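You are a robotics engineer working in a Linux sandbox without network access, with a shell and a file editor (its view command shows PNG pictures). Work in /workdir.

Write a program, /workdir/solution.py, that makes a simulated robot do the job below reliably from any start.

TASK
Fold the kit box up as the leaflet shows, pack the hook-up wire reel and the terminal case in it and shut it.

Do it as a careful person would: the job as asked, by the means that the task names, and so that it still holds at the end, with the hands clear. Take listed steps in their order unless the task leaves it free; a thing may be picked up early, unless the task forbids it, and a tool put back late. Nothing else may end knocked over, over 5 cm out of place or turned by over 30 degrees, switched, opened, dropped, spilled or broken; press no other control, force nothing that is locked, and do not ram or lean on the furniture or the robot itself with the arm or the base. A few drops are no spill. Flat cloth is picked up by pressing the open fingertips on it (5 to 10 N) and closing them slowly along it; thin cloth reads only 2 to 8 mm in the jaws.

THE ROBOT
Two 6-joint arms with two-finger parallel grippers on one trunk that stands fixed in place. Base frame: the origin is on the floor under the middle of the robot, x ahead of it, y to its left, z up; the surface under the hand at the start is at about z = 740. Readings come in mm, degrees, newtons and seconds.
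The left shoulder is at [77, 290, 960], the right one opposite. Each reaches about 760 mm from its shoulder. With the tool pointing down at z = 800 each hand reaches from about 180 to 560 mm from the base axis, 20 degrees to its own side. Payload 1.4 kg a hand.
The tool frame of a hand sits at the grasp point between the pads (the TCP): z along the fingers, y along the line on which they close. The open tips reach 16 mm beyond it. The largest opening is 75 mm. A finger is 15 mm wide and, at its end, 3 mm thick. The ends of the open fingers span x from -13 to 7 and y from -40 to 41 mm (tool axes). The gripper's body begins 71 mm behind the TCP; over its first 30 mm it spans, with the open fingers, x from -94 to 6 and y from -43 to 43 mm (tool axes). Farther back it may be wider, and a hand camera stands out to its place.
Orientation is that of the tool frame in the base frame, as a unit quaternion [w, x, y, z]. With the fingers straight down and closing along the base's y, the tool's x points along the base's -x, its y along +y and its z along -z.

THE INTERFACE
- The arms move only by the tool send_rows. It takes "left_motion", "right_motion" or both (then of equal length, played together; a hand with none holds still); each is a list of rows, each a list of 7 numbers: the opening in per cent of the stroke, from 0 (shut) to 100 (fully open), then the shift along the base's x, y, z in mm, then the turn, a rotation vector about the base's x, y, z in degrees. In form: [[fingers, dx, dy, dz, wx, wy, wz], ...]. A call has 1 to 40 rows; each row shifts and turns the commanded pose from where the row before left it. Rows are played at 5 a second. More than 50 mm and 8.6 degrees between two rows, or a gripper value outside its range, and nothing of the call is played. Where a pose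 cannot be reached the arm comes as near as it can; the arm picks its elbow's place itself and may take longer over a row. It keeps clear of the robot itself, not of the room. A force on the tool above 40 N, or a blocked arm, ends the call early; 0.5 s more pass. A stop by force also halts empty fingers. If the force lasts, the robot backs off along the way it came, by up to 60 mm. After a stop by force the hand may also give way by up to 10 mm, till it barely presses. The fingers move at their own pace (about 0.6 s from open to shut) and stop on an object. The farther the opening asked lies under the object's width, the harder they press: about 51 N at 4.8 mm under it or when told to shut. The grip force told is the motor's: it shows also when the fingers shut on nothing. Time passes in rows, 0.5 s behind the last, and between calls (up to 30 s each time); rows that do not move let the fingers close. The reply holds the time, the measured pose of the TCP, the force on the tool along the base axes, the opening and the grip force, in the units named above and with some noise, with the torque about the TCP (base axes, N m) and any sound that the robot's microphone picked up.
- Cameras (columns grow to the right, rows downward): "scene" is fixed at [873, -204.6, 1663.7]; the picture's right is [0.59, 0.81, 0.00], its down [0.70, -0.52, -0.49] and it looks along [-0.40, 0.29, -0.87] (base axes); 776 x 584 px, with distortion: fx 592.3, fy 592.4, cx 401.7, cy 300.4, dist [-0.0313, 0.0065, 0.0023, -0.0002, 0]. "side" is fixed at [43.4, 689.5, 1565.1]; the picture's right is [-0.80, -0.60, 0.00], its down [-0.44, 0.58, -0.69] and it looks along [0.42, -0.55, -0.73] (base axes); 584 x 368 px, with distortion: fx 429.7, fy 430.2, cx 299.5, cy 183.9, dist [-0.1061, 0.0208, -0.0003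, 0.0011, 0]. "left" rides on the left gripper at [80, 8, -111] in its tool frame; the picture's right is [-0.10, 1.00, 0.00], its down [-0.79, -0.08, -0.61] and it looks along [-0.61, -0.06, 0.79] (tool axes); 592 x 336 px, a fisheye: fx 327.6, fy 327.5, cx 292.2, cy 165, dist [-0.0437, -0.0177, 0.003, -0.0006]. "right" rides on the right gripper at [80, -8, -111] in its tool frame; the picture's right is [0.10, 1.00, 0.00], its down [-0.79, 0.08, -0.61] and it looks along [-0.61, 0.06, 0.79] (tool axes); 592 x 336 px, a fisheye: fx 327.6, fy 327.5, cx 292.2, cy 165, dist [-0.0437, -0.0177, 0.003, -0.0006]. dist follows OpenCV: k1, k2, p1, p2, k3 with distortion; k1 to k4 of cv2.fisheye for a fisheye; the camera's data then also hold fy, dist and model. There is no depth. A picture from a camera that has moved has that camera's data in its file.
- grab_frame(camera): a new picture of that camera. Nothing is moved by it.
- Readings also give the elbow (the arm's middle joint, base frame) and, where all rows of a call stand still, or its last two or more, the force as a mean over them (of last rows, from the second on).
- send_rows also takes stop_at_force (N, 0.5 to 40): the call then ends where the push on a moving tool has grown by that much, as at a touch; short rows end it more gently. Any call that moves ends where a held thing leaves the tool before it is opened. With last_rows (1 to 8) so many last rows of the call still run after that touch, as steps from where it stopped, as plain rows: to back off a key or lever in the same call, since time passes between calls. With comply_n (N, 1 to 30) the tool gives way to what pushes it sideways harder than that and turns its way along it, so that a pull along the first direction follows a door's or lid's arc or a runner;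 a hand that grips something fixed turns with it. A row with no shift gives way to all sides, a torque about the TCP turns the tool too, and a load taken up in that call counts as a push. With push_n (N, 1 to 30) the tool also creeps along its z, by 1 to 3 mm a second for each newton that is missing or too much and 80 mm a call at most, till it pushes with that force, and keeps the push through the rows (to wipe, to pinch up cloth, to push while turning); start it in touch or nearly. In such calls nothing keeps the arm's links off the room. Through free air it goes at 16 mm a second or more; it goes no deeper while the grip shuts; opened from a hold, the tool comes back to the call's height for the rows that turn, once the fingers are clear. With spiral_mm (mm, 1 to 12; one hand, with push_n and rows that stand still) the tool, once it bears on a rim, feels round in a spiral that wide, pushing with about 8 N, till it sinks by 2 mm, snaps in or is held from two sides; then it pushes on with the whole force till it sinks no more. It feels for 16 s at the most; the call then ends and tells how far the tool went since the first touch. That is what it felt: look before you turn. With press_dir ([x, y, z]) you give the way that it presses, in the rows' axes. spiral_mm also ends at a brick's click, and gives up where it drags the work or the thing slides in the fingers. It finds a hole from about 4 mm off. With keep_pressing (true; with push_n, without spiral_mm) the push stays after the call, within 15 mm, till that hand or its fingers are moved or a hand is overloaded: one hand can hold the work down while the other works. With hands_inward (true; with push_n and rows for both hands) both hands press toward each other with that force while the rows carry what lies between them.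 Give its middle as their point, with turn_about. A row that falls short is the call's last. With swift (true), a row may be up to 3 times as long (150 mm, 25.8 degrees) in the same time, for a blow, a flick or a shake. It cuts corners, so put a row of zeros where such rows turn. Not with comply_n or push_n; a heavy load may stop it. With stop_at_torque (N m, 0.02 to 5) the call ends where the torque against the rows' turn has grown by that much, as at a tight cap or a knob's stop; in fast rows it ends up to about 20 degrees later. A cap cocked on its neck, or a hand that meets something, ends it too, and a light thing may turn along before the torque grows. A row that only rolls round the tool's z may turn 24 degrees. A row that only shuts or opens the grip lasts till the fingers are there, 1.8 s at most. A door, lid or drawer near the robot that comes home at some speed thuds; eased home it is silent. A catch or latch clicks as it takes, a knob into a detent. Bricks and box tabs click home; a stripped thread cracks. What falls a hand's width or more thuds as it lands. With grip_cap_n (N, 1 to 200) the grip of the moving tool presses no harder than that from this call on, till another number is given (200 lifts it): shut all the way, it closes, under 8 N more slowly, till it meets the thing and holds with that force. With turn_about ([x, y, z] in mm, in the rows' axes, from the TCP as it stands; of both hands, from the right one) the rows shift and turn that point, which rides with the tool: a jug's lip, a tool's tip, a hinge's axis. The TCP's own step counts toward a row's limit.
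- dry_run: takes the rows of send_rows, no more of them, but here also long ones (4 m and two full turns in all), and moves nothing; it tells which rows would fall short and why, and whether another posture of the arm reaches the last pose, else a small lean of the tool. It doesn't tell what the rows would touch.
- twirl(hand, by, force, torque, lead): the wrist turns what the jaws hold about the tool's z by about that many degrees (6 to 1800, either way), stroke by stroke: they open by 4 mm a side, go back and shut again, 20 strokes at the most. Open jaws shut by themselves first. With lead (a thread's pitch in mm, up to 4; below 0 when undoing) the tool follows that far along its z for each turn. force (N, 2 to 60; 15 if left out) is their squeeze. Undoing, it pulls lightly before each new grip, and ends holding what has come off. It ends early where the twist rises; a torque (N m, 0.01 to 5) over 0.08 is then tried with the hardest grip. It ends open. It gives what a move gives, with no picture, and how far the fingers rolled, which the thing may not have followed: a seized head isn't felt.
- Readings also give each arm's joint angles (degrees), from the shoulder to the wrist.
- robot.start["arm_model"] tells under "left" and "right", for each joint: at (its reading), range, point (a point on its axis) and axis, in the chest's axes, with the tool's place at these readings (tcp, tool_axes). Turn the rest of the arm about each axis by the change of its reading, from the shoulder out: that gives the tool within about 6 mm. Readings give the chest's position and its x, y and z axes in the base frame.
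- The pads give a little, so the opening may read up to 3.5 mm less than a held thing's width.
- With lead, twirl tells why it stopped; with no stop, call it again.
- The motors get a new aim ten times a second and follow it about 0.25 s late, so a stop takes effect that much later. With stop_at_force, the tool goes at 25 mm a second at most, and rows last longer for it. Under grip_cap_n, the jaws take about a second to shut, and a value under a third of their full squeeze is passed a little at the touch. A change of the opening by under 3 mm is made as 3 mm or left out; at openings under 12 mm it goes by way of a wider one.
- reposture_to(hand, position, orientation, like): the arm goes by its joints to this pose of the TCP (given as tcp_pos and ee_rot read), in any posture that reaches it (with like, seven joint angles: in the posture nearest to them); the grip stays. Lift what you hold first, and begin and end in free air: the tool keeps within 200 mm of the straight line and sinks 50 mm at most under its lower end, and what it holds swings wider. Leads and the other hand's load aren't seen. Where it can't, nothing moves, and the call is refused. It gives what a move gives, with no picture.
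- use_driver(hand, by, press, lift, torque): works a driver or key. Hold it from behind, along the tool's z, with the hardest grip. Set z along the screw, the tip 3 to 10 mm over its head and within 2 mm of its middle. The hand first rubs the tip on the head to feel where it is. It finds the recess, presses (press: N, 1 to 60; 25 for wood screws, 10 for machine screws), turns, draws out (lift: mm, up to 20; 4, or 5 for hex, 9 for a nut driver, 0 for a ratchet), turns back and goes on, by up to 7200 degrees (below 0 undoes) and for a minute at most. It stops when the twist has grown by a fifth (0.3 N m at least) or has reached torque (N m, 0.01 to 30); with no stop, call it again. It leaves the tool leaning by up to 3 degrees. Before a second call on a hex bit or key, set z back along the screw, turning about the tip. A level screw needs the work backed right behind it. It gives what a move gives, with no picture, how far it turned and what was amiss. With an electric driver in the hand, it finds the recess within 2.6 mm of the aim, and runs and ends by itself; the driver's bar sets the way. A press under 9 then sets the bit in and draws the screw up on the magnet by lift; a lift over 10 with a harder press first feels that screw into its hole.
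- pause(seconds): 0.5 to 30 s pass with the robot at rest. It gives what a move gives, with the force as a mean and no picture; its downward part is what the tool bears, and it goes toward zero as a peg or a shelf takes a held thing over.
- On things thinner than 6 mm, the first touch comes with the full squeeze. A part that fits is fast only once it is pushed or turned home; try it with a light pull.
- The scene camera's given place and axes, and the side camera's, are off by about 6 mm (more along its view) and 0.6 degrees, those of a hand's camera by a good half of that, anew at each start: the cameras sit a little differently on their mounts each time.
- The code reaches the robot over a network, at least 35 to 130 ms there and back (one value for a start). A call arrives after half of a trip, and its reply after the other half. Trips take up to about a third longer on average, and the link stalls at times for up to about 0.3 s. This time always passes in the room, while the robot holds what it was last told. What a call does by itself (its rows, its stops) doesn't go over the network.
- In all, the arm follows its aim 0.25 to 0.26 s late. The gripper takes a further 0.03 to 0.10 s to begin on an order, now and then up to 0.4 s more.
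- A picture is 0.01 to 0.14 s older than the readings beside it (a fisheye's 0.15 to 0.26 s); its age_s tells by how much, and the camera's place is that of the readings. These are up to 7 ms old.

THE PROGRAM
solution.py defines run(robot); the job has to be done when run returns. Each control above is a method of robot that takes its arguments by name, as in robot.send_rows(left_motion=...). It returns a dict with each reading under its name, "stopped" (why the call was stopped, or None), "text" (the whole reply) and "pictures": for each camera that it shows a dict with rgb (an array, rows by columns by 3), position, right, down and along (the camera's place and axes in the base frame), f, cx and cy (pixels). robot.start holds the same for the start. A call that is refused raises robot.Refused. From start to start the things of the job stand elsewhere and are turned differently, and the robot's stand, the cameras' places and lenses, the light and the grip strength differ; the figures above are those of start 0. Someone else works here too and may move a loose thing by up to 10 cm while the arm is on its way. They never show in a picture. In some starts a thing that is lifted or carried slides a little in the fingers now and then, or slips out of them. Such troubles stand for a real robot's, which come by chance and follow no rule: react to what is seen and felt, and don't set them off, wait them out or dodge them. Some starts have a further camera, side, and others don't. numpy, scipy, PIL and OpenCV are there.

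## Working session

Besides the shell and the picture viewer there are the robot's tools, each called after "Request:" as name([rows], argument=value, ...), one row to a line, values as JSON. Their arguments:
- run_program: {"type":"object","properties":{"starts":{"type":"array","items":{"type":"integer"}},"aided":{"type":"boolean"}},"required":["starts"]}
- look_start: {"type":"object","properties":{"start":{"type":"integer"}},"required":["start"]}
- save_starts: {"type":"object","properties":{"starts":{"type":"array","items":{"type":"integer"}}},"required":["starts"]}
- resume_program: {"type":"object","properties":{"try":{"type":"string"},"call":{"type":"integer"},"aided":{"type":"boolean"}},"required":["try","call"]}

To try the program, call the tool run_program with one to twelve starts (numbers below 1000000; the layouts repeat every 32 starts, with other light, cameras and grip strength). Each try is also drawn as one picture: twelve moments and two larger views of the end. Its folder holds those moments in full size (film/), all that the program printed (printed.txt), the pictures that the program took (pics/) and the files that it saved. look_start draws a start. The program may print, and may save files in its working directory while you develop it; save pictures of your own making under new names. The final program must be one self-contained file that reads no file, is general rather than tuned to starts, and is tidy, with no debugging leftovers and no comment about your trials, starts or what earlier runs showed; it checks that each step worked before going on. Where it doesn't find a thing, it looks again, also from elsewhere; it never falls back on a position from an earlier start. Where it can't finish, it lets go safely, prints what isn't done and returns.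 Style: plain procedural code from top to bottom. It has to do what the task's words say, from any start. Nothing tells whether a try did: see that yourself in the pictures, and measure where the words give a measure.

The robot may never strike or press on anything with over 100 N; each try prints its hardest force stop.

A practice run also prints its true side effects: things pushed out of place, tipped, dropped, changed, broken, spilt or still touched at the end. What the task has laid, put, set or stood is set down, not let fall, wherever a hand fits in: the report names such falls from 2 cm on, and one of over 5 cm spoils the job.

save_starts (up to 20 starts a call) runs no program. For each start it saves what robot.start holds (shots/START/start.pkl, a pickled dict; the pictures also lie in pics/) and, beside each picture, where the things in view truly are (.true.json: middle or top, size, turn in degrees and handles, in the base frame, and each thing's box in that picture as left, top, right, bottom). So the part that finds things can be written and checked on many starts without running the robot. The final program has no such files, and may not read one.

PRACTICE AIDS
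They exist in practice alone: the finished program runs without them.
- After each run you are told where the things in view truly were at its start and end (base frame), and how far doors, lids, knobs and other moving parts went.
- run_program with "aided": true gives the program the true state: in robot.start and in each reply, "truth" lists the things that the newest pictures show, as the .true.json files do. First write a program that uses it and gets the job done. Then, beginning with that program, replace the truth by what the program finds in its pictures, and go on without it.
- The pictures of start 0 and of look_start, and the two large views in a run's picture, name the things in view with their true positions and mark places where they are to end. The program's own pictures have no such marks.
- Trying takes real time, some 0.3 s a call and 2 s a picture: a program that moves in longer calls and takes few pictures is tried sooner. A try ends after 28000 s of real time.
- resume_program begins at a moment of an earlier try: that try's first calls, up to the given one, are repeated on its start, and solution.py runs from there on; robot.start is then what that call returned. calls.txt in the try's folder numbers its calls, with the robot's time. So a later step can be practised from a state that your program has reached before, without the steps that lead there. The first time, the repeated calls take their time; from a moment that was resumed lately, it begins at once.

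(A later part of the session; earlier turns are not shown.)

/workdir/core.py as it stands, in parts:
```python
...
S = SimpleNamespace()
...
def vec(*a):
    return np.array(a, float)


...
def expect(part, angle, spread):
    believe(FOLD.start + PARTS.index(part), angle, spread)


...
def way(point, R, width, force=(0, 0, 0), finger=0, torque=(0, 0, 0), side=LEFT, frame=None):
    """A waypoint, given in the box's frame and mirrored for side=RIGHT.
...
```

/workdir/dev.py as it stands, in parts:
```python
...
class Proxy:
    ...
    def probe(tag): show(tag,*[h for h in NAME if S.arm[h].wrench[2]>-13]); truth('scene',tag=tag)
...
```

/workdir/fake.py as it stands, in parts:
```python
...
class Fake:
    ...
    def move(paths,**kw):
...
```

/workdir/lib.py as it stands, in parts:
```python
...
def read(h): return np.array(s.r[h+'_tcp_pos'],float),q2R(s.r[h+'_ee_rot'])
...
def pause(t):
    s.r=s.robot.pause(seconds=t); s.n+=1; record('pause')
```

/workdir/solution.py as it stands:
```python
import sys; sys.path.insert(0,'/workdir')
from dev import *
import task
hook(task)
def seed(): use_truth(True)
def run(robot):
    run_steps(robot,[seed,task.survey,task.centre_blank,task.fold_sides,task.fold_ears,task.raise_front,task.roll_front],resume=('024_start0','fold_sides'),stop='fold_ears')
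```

Request:
resume_program(try="024_start0", call=78, aided=true)

```text
start 0: the program ran to its end; ended at 239 s after 104 calls; force stops 0; side effects: none; picture: runs/025_start0/film.png
truly, at the start (base frame, mm): kit box middle [400.0, -46.0, 741.0], turned -103.0 degrees; hook-up wire reel middle [387.0, -248.0, 749.0], turned -128.0 degrees; kit box inside top [401.0, -46.0, 743.0], turned -103.0 degrees; terminal case middle [378.0, 189.0, 749.0], turned -97.0 degrees; kit box right front ear middle [287.0, -129.0, 741.0], turned to -0.0 degrees (shut 90.0, open 0.0); kit box left front ear middle [333.0, 77.0, 741.0], turned to -0.0 degrees (shut 90.0, open 0.0); kit box right side middle [377.0, -149.0, 741.0], turned to -0.0 degrees (shut 90.0, open 0.0); kit box front wall middle [311.0, -26.0, 741.0], turned to -0.0 degrees (shut 90.0, open 0.0); kit box wall top middle [284.0, -20.0, 741.0], turned to -0.0 degrees (shut 90.0, open 0.0); kit box inner wall middle [258.0, -14.0, 741.0], turned to 0.0 degrees (shut 90.0, open 0.0); kit box left side middle [423.0, 57.0, 741.0], turned to -0.0 degrees (shut 90.0, open 0.0); kit box right back ear middle [465.0, -169.0, 741.0], turned to 0.0 degrees (shut 90.0, open 0.0); kit box back wall middle [488.0, -66.0, 741.0], turned to -0.0 degrees (shut 90.0, open 0.0); kit box left back ear middle [511.0, 37.0, 741.0], turned to 0.0 degrees (shut 90.0, open 0.0); kit box right lid wing middle [554.0, -178.0, 741.0], turned to 0.0 degrees (shut 90.0, open 0.0); kit box lid middle [572.0, -84.0, 741.0], turned to -0.0 degrees (shut 90.0, open 0.0)
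truly, at the end (base frame, mm): kit box middle [428.0, -3.0, 741.0], turned -93.0 degrees; hook-up wire reel middle [387.0, -248.0, 749.0], turned -128.0 degrees; kit box inside top [430.0, -3.0, 743.0], turned -93.0 degrees; terminal case middle [378.0, 189.0, 749.0], turned -97.0 degrees; kit box left side middle [432.0, 84.0, 765.0], turned to 76.7 degrees (shut 90.0, open 0.0); kit box right side middle [424.0, -90.0, 765.0], turned to 77.0 degrees (shut 90.0, open 0.0); kit box right back ear middle [496.0, -68.0, 771.0], turned to 73.3 degrees (shut 90.0, open 0.0); kit box left back ear middle [503.0, 55.0, 771.0], turned to 71.2 degrees (shut 90.0, open 0.0); kit box right front ear middle [340.0, -67.0, 769.0], turned to 40.9 degrees (shut 90.0, open 0.0); kit box left front ear middle [344.0, 73.0, 768.0], turned to 31.1 degrees (shut 90.0, open 0.0); kit box front wall middle [337.0, 1.0, 742.0], turned to 0.0 degrees (shut 90.0, open 0.0); kit box back wall middle [519.0, -8.0, 742.0], turned to 0.1 degrees (shut 90.0, open 0.0); kit box wall top middle [310.0, 3.0, 742.0], turned to 0.4 degrees (shut 90.0, open 0.0); kit box inner wall middle [283.0, 4.0, 742.0], turned to -0.0 degrees (shut 90.0, open 0.0); kit box left lid wing middle [612.0, 83.0, 742.0], turned to 0.0 degrees (shut 90.0, open 0.0); kit box lid middle [604.0, -12.0, 742.0], turned to -0.1 degrees (shut 90.0, open 0.0)
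truly, parts that move: kit box right front ear turns from 90 (shut) to 0 (open) degrees: -0 at the start, -26.2 to 76.3 on the way, 40.9 at the end; kit box left front ear turns from 90 (shut) to 0 (open) degrees: -0 at the start, -20 to 60 on the way, 31.1 at the end; kit box right side turns from 90 (shut) to 0 (open) degrees: -0 at the start, -0 to 145.6 on the way, 77 at the end; kit box front wall turns from 90 (shut) to 0 (open) degrees: -0 at the start, -0.1 to 0.1 on the way, 0 at the end; kit box wall top turns from 90 (shut) to 0 (open) degrees: -0 at the start, -0 to 0.4 on the way, 0.4 at the end; kit box inner wall turns from 90 (shut) to 0 (open) degrees: 0 at the start, 0 to 0 on the way, -0 at the end; kit box left side turns from 90 (shut) to 0 (open) degrees: -0 at the start, -0 to 143.3 on the way, 76.7 at the end; kit box right back ear turns from 90 (shut) to 0 (open) degrees: 0 at the start, -26.2 to 142.4 on the way, 73.3 at the end
```

```bash
cd /workdir && cat > last.sh <<'E'
#!/bin/bash
d=/workdir/runs/$(ls /workdir/runs | tail -1); echo $d; python3 -c "
import sys,re
t=open('$d/out.txt').read().replace('\n      T',' T'); t=re.sub(r'\[ +','[',t); t=re.sub(r' +',' ',t)
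print('\n'.join(l[:${1:-250}] for l in t.split('\n')))"
E
./last.sh
```

```text
/workdir/runs/025_start0
[83] 10 r: tip[-104.8 -72.6 11.9] lag[3.6 6. 1.9] F[-0.6 -2.3 0.4] w0.0 T lbe=-7.0 lfe=-7.0 ls=84.5 rbe=-10.7 rfe=16.8 rs=85.9 box=(427.0, -4.0, 741.0, -3.0, 0)
[85] 25 r: tip[-102.7 -65.4 11.9] lag[3.7 2.5 0.4] F[-0.1 -0.9 -0.8] w0.0 T rfe=28.4
[87] 45 r: tip[-98.2 -55.3 13.8] lag[1.4 -0.6 0.1] F[0.5 -0.6 -0.9] w0.0 T rfe=45.2 rs=87.5
[89] 70 r: tip[-85.9 -47.3 12.7] lag[-1. -5.3 -3.9] F[-3.1 -4.2 1.7] w0.0 T rfe=69.4 rs=92.1
[91] 90 r: tip[-85.2 -49.8 11.4] lag[-13.9 -12.8 -7.5] F[-6.4 -3.9 5.3] w0.0 T 
[93] 110 r: tip[-85.2 -53.9 11.3] lag[-27.2 -17.9 -8.7] F[-10.8 -8. 10.6] w0.0 T 
[95] 132 r: tip[-85.3 -57. 11.7] lag[-43.8 -15.9 -8.3] F[-11.6 -2.9 7.6] w0.0 T rfe=75.3 box=(428.0, -4.0, 741.0, -3.0, 0)
[97] 107 r: tip[-80.7 -52.2 11.2] lag[-20.5 -16.3 -8.8] F[-4.6 -4. 5.6] w0.0 T rfe=76.3 box=(428.0, -3.0, 741.0, -3.0, 0)
[99] 82.10000000000001 r: tip[-83.2 -44.9 11.4] lag[-6.8 -6.5 -6.5] F[0.7 1.1 -1.7] w0.0 T rfe=70.8
[101] 67.10000000000001 r: tip[-91. -46.7 13.4] lag[-4.1 -3.6 -2.8] F[-0.5 1.3 -0.1] w0.0 T rfe=58.0 rs=90.1
[103] free r: tip[-92.1 -45.3 75.9] lag[-0.6 -0.3 -0.4] F[0.2 -0.2 -1.3] w0.0 T rfe=40.9 rs=85.5
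[106] 10 r: tip[102.8 -73.3 9.9] lag[-5.8 6.4 -0.1] F[-2.4 -2.2 0.5] w0.0 T rbe=16.8
[108] 25 r: tip[101.4 -65.9 10.2] lag[-5.5 3.2 -1.3] F[-0.9 -2. 0.2] w0.0 T rbe=29.9
[110] 45 r: tip[95.6 -55.6 11.4] lag[-4.8 -0.1 -2.3] F[0.1 -0.7 -0.8] w0.0 T rbe=49.3 rs=84.6
[112] 70 r: tip[81.9 -42.9 15.1] lag[-3.9 -0.6 -1.5] F[0.1 -1.5 -0.1] w0.0 T rbe=79.8 rs=86.6
[114] 90 r: tip[73.9 -41.5 13.9] lag[3.6 -4.5 -5. ] F[-0.8 -3. -0.3] w0.0 T rbe=96.4 rs=89.2
[116] 110 r: tip[54.4 -34.5 16.5] lag[-5.5 0.9 -3.5] F[1.7 0.6 -0.5] w0.0 T rbe=129.8
[118] 132 r: tip[36.7 -37.8 16.9] lag[-8.2 0.2 -3.1] F[2.8 1.7 0.3] w0.0 T rbe=142.4 rs=85.5
[120] 107 r: tip[61.6 -34.3 21.9] lag[-0.1 1.1 1.9] F[-2.9 -0.8 0. ] w0.0 T rbe=112.1 rs=77.2
[122] 82.10000000000001 r: tip[77.8 -39. 17.7] lag[1. -0.6 -0.3] F[-3. -0.6 1. ] w0.0 T rbe=87.5
[124] 67.10000000000001 r: tip[83.1 -45.7 8.5] lag[-4.8 -2.2 -7.7] F[0.3 -0.2 -1.1] w0.0 T rbe=79.8
[126] free r: tip[90. -46.1 70.2] lag[-2.5 -0.6 -6. ] F[0.9 0.7 -1.4] w0.0 T rbe=73.4
[129] look r 216/360 box [428.4 -4.2 -2.4] err [0.4 -1.2 0.6] rs=86~0/77.0 rfe=67~6/40.9 rbe=67~6/73.4
[135] 10 l: tip[-106.2 75. 12.5] lag[2.2 -3.6 2.5] F[-1.3 2.4 0.5] w0.0 T lfe=17.0
[137] 25 l: tip[-103.6 66.9 13.4] lag[2.8 -1.1 1.9] F[1.1 1. -0.7] w0.0 T lfe=30.3
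[139] 45 l: tip[-98.5 55.1 15.3] lag[1.1 0.5 1.6] F[0.3 1.3 -0.8] w0.0 T lfe=46.8 ls=89.0
[141] 70 l: tip[-91.5 53.1 9.8] lag[-6.6 11.2 -6.8] F[-4.2 6.3 3.6] w0.0 T lfe=55.2 ls=92.4
[143] 90 l: tip[-91.1 56. 7.5] lag[-19.7 19. -11.4] F[-8.6 7.4 8.7] w0.0 T 
[145] 110 l: tip[-91.7 61.9 7.2] lag[-33.7 25.9 -12.8] F[-11.7 8.8 11.4] w0.0 T 
[147] 132 l: tip[-92.9 66.9 7.8] lag[-51.4 25.8 -12.2] F[-14.7 5.5 14.1] w0.0 T lfe=56.2 box=(428.0, -4.0, 741.0, -3.0, 0)
[149] 107 l: tip[-89.9 60.7 8. ] lag[-29.8 24.8 -12. ] F[-5.3 4.3 3.3] w0.0 T lfe=57.4
[151] 82.10000000000001 l: tip[-87.4 53.4 9.6] lag[-11. 15. -8.4] F[0.8 0.1 -1.6] w0.0 T lfe=60.0
[153] 67.10000000000001 l: tip[-94.5 50.1 11. ] lag[-7.6 7. -5.3] F[1. -0.2 -1.8] w0.0 T lfe=53.2
[155] free l: tip[-91. 45.6 77.2] lag[0.5 0.6 1. ] F[0.3 0.1 -2. ] w0.0 T lfe=31.2 ls=84.6
[158] 10 l: tip[104.1 74.5 10.3] lag[-4.5 -5.3 0.3] F[-1.6 2.1 0. ] w0.0 T lbe=19.4 box=(428.0, -3.0, 741.0, -3.0, 0)
[160] 25 l: tip[101.7 64.9 10.8] lag[-5.2 -4.2 -0.7] F[-0.6 0.8 1.3] w0.0 T lbe=34.9
[162] 45 l: tip[95.2 54.5 12.2] lag[-5.2 -0.9 -1.5] F[-2.2 1.6 -0.4] w0.0 T lbe=53.2
[164] 70 l: tip[81.4 43.3 15. ] lag[-4.5 0.9 -1.6] F[-2.7 1.5 0.5] w0.0 T lbe=78.3 ls=86.1
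[166] 90 l: tip[69.6 40.3 16.4] lag[-0.7 3.3 -2.4] F[-0.8 0.7 -0.3] w0.0 T lbe=96.5
[168] 110 l: tip[50.8 36.6 16.5] lag[-9.1 1.3 -3.5] F[0.8 0.1 0.3] w0.0 T lbe=125.9 ls=87.0
[170] 132 l: tip[35.6 39.1 17.3] lag[-9.3 1.1 -2.7] F[4.6 -1.3 -0.3] w0.0 T lbe=138.0 ls=84.7
[172] 107 l: tip[64.4 34.2 24.9] lag[2.7 -1.2 4.9] F[-2.1 0.3 1.3] w0.0 T lbe=100.9 ls=76.7
[174] 82.10000000000001 l: tip[80.5 39. 18.8] lag[3.8 0.5 0.8] F[-3.5 0.5 0. ] w0.0 T lbe=81.2
[176] 67.10000000000001 l: tip[84.5 46.1 8.8] lag[-3.4 2.5 -7.4] F[3.6 -0.4 -1.8] w0.0 T lbe=75.9
[178] free l: tip[91.8 46.8 75.1] lag[-0.7 1.3 -1.1] F[-2.4 1.4 -0.4] w0.0 T lbe=71.2
[181] look l 229/342 box [428.6 -2.6 -3.1] err [0.6 0.4 -0.1] ls=84~0/76.7 lfe=67~6/31.1 lbe=67~6/71.2
== checkpoint fold_ears call 182 t=238.9 cpu=4
```

```bash
cd /workdir && python3 - <<'E'
s=open('task.py').read()
s=s.replace("z = np.interp(angle, [0, 30, 100], [9, 12, 20])","z = np.interp(angle, [0, 30, 70, 100], [9, 15, 26, 29] if end < 0 else [9, 13, 19, 22])")
a=s.index("    for a, f in ((10, 2.2)"); b=s.index("def fold_ears")
s=s[:a]+'''    move({h: [tip(10, 2), tip(25, 2)]}, speed=7)
    for a in (50, 75, 100, 120, goal):
        move({h: [tip(a - 10, 1.2), tip(a, 1.2)]}, speed=7, rest=1)
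        probe(str(a))
    S.robot.pause(seconds=6)
    probe("held")
    back = set_after(goal) * 1.16
    move({h: [tip(a, 0) for a in (goal - 20, back + 15, back)] + [tip(back, 0, 6, 50)]}, speed=12, rest=1)
    probe("free")
    expect(name, back, 6)


def right_side(h):
    """Stands a side upright again that its ears have drawn outward."""
    R = lean(out=30)
    move({h: [way(vec(0, 115, 80), R, 0, side=h), way(vec(0, 115, 36), R, 0, side=h)]}, speed=15, spin=8)
    move({h: [way(vec(0, 85, 36), R, 0, (0, -2.5, 0), side=h)]}, speed=7, rest=1)
    probe("pushed")
    move({h: [way(vec(0, 105, 40), R, 0, side=h)]}, speed=10, rest=1)
    probe("free")


'''+s[b:]
s=s.replace("            push_ear(h, end, 132)\n","            push_ear(h, end, 140)\n        right_side(h)\n")
open('task.py','w').write(s)
E
python3 fake.py fold_ears
sed -i "s/resume=.*/resume=('024_start0','fold_sides'),stop='raise_front')/" solution.py
```

```text
(no output)
```

Request:
resume_program(try="024_start0", call=78, aided=true)

```text
start 0: the program ran to its end; ended at 294 s after 102 calls; force stops 0; side effects: kb is still touched; picture: runs/026_start0/film.png
truly, at the start (base frame, mm): kit box middle [400.0, -46.0, 741.0], turned -103.0 degrees; hook-up wire reel middle [387.0, -248.0, 749.0], turned -128.0 degrees; kit box inside top [401.0, -46.0, 743.0], turned -103.0 degrees; terminal case middle [378.0, 189.0, 749.0], turned -97.0 degrees; kit box right front ear middle [287.0, -129.0, 741.0], turned to -0.0 degrees (shut 90.0, open 0.0); kit box left front ear middle [333.0, 77.0, 741.0], turned to -0.0 degrees (shut 90.0, open 0.0); kit box right side middle [377.0, -149.0, 741.0], turned to -0.0 degrees (shut 90.0, open 0.0); kit box front wall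 middle [311.0, -26.0, 741.0], turned to -0.0 degrees (shut 90.0, open 0.0); kit box wall top middle [284.0, -20.0, 741.0], turned to -0.0 degrees (shut 90.0, open 0.0); kit box inner wall middle [258.0, -14.0, 741.0], turned to 0.0 degrees (shut 90.0, open 0.0); kit box left side middle [423.0, 57.0, 741.0], turned to -0.0 degrees (shut 90.0, open 0.0); kit box right back ear middle [465.0, -169.0, 741.0], turned to 0.0 degrees (shut 90.0, open 0.0); kit box back wall middle [488.0, -66.0, 741.0], turned to -0.0 degrees (shut 90.0, open 0.0); kit box left back ear middle [511.0, 37.0, 741.0], turned to 0.0 degrees (shut 90.0, open 0.0); kit box right lid wing middle [554.0, -178.0, 741.0], turned to 0.0 degrees (shut 90.0, open 0.0); kit box lid middle [572.0, -84.0, 741.0], turned to -0.0 degrees (shut 90.0, open 0.0)
truly, at the end (base frame, mm): kit box middle [427.0, -3.0, 741.0], turned -93.0 degrees; hook-up wire reel middle [387.0, -248.0, 749.0], turned -128.0 degrees; kit box inside top [428.0, -3.0, 743.0], turned -93.0 degrees; terminal case middle [378.0, 189.0, 749.0], turned -97.0 degrees; kit box right side middle [422.0, -86.0, 766.0], turned to 86.4 degrees (shut 90.0, open 0.0); kit box right front ear middle [358.0, -53.0, 767.0], turned to 85.7 degrees (shut 90.0, open 0.0); kit box right back ear middle [489.0, -63.0, 767.0], turned to 85.5 degrees (shut 90.0, open 0.0); kit box front wall middle [336.0, 2.0, 742.0], turned to 0.4 degrees (shut 90.0, open 0.0); kit box back wall middle [517.0, -8.0, 741.0], turned to 0.1 degrees (shut 90.0, open 0.0); kit box left front ear middle [363.0, 55.0, 768.0], turned to 83.1 degrees (shut 90.0, open 0.0); kit box left back ear middle [496.0, 50.0, 768.0], turned to 84.5 degrees (shut 90.0, open 0.0);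 kit box left side middle [431.0, 80.0, 766.0], turned to 85.1 degrees (shut 90.0, open 0.0); kit box wall top middle [309.0, 3.0, 742.0], turned to -0.2 degrees (shut 90.0, open 0.0); kit box inner wall middle [282.0, 5.0, 742.0], turned to -0.1 degrees (shut 90.0, open 0.0); kit box lid middle [603.0, -13.0, 742.0], turned to -0.1 degrees (shut 90.0, open 0.0); kit box right lid wing middle [600.0, -108.0, 742.0], turned to 0.1 degrees (shut 90.0, open 0.0)
truly, parts that move: kit box right front ear turns from 90 (shut) to 0 (open) degrees: -0 at the start, -10.7 to 145.9 on the way, 85.7 at the end; kit box left front ear turns from 90 (shut) to 0 (open) degrees: -0 at the start, -7 to 141.5 on the way, 83.1 at the end; kit box right side turns from 90 (shut) to 0 (open) degrees: -0 at the start, -0 to 92 on the way, 86.4 at the end; kit box front wall turns from 90 (shut) to 0 (open) degrees: -0 at the start, -0 to 0.5 on the way, 0.4 at the end; kit box wall top turns from 90 (shut) to 0 (open) degrees: -0 at the start, -0.2 to -0 on the way, -0.2 at the end; kit box inner wall turns from 90 (shut) to 0 (open) degrees: 0 at the start, -0.1 to 0 on the way, -0.1 at the end; kit box left side turns from 90 (shut) to 0 (open) degrees: -0 at the start, -0 to 92 on the way, 85.1 at the end; kit box right back ear turns from 90 (shut) to 0 (open) degrees: 0 at the start, -10.7 to 146.3 on the way, 85.5 at the end
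```

```bash
cd /workdir && ./last.sh
```

```text
/workdir/runs/026_start0
[84] 50 r: tip[-98.2 -53.9 18.9] lag[-1. -2.2 -1.6] F[-1.5 -1.2 -1.5] w0.0 T lbe=-7.0 lfe=-7.0 ls=84.5 rbe=-10.7 rfe=45.9 rs=87.2 box=(427.0, -4.0, 741.0, -3.0, 0)
[86] 75 r: tip[-81.5 -44.1 23.6] lag[-0.2 -3.8 -2.9] F[-1.4 -1.9 0.3] w0.0 T rfe=77.3 rs=89.5
[88] 100 r: tip[-65.7 -39.9 24.2] lag[-1.8 -3.7 -4.8] F[-1.8 -2. -0.1] w0.0 T rfe=109.7 rs=92.0
[90] 120 r: tip[-44.4 -36.5 30.3] lag[4.8 1.7 1.3] F[-1.8 -1.1 0.8] w0.0 T rfe=127.8 rs=90.5
[92] 140 r: tip[-27.6 -44.2 31.3] lag[7.4 1.5 2.3] F[-2.6 -0.8 0. ] w0.0 T rfe=145.7 rs=89.3
[94] held r: tip[-27.6 -44.2 31.3] lag[7.4 1.5 2.3] F[-2.6 -0.8 0. ] w0.0 T 
[96] free r: tip[-80.7 -39.7 77. ] lag[0.8 -0.8 -0.3] F[0.8 0.1 -1.7] w0.0 T rfe=85.8 rs=83.2
[100] 50 r: tip[94.7 -54. 11.7] lag[-3.4 -1.6 -4.3] F[-1. -1.2 0.7] w0.0 T rbe=51.5 rs=83.9
[102] 75 r: tip[77. -41.5 16.8] lag[-5.2 -1. -2.7] F[-1.3 -1.7 0.4] w0.0 T rbe=86.1 rs=84.9
[104] 100 r: tip[63.8 -38. 16.5] lag[-1.5 -2.1 -5.5] F[1.5 -0.3 0.2] w0.0 T rbe=115.2 rs=88.9
[106] 120 r: tip[45.7 -35.1 19.5] lag[-7.2 1. -2.5] F[2.4 1.4 -0.5] w0.0 T rbe=132.0 rs=87.4
[108] 140 r: tip[31.5 -42. 18.8] lag[-7.6 -1.1 -3.2] F[2.8 1.3 0.5] w0.0 T rbe=146.3 rs=85.6
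[110] held r: tip[31.5 -42. 18.8] lag[-7.6 -1.1 -3.2] F[2.8 1.3 0.5] w0.0 T rbe=145.5 rs=84.4
[112] free r: tip[73.1 -42.5 48.5] lag[-8.9 -3.6 -21.8] F[4. 2.5 -0.6] w0.0 T rbe=85.5 rs=78.6
[115] pushed r: tip[1.5 -81.2 36.9] lag[1.5 3.8 0.9] F[-2.3 -3.1 0.8] w0.0 T rs=91.9
[117] free r: tip[-1.5 -104.1 39. ] lag[-1.5 0.9 -1. ] F[-0.2 0.7 -0.6] w0.0 T rs=86.5
[120] look r 262/398 box [427. -4.6 -2.8] err [-0. -0.6 0.2] rfe=86~0/85.8 rbe=86~1/85.5
[127] 50 l: tip[-98.3 54.3 19.7] lag[-1.1 2.6 -0.8] F[0.6 -0.2 -1.7] w0.0 T lfe=47.6 ls=88.5
[129] 75 l: tip[-81.4 45. 24.6] lag[-0.2 4.7 -1.9] F[-1.7 1. -0.6] w0.0 T lfe=76.4 ls=89.3
[131] 100 l: tip[-63.9 40.3 27.5] lag[-0.1 4.1 -1.5] F[-2. 2.2 0.4] w0.0 T lfe=106.7
[133] 120 l: tip[-43.2 37.9 32.4] lag[6. -0.3 3.4] F[-1.9 1.1 1.1] w0.0 T lfe=125.5
[135] 140 l: tip[-28.6 45.1 32.6] lag[6.4 -0.6 3.6] F[-2.8 1.5 1.4] w0.0 T lfe=141.2 ls=88.0
[137] held l: tip[-28.6 45.1 32.6] lag[6.4 -0.6 3.6] F[-2.8 1.5 1.4] w0.0 T 
[139] free l: tip[-81.4 39.4 79.1] lag[0. 0.5 1.8] F[0.4 1. -0.1] w0.0 T lfe=83.2 ls=82.9
[143] 50 l: tip[94.2 53.8 14. ] lag[-3.9 1.4 -2. ] F[-0.8 0.6 -0.2] w0.0 T lbe=54.5 ls=84.6
[145] 75 l: tip[77.8 41.7 18.1] lag[-4.4 1.2 -1.4] F[-2.1 1.3 0.5] w0.0 T lbe=83.0
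[147] 100 l: tip[60.6 39.1 17.8] lag[-4.8 3.2 -4.2] F[2.5 -0.4 -0.6] w0.0 T lbe=114.9 ls=87.8
[149] 120 l: tip[41.2 37.5 20. ] lag[-11.7 1.4 -2. ] F[0.9 0. 0. ] w0.0 T lbe=131.0 ls=85.7
[151] 140 l: tip[28.7 42.8 18.9] lag[-10.4 2. -3.1] F[2.6 -2.2 0.1] w0.0 T lbe=144.2
[153] held l: tip[28.7 42.8 18.9] lag[-10.4 2. -3.1] F[2.6 -2.2 0.1] w0.0 T ls=84.7
[155] free l: tip[82.7 39. 70.3] lag[0.7 -0. 0. ] F[2.2 -1.8 0.3] w0.0 T lbe=84.6 ls=77.4
[158] pushed l: tip[-0. 83.9 37.8] lag[-0. -1.1 1.8] F[-2.8 3. 0.9] w0.0 T ls=92.0
[160] free l: tip[-2.4 105.8 38.1] lag[-2.4 0.8 -1.9] F[0.8 0.1 -0.5] w0.0 T ls=85.2
[163] look l 258/381 box [427.5 -2.8 -3.6] err [0.5 1.2 -0.6] lfe=84~1/83.1 lbe=85~1/84.6
== checkpoint fold_ears call 164 t=264.5 cpu=3
[169] look l 136/225 box [426.4 -3.4 -3.3] err [-0.6 -0.4 -0.3] 
[170] prised l: tip[-82.2 11.6 81.6] lag[47.7 -9.7 22. ] F[-0.1 0.5 -0.6] w40.3 T box=(427.0, -3.0, 741.0, -3.0, 0)
[174] look l 144/232 box [426.2 -3.4 -3.3] err [-0.8 -0.4 -0.3] fw=1~0/0.5
[176] swing 92 force 2.0 trail -13.4 l: tip[-32.7 18.8 114.7] lag[13.6 -2.2 6.4] F[-1.9 -0.4 -1.1] w34.1
[176] over l: tip[-32.7 18.8 114.7] lag[13.6 -2.2 6.4] F[-1.9 -0.4 -1.1] w34.1 T 
[180] look l 90/205 box [426.3 -3.3 -3.2] err [-0.7 -0.3 -0.2] fw=45~5/0.4
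== checkpoint raise_front call 180 t=293.5 cpu=4
```

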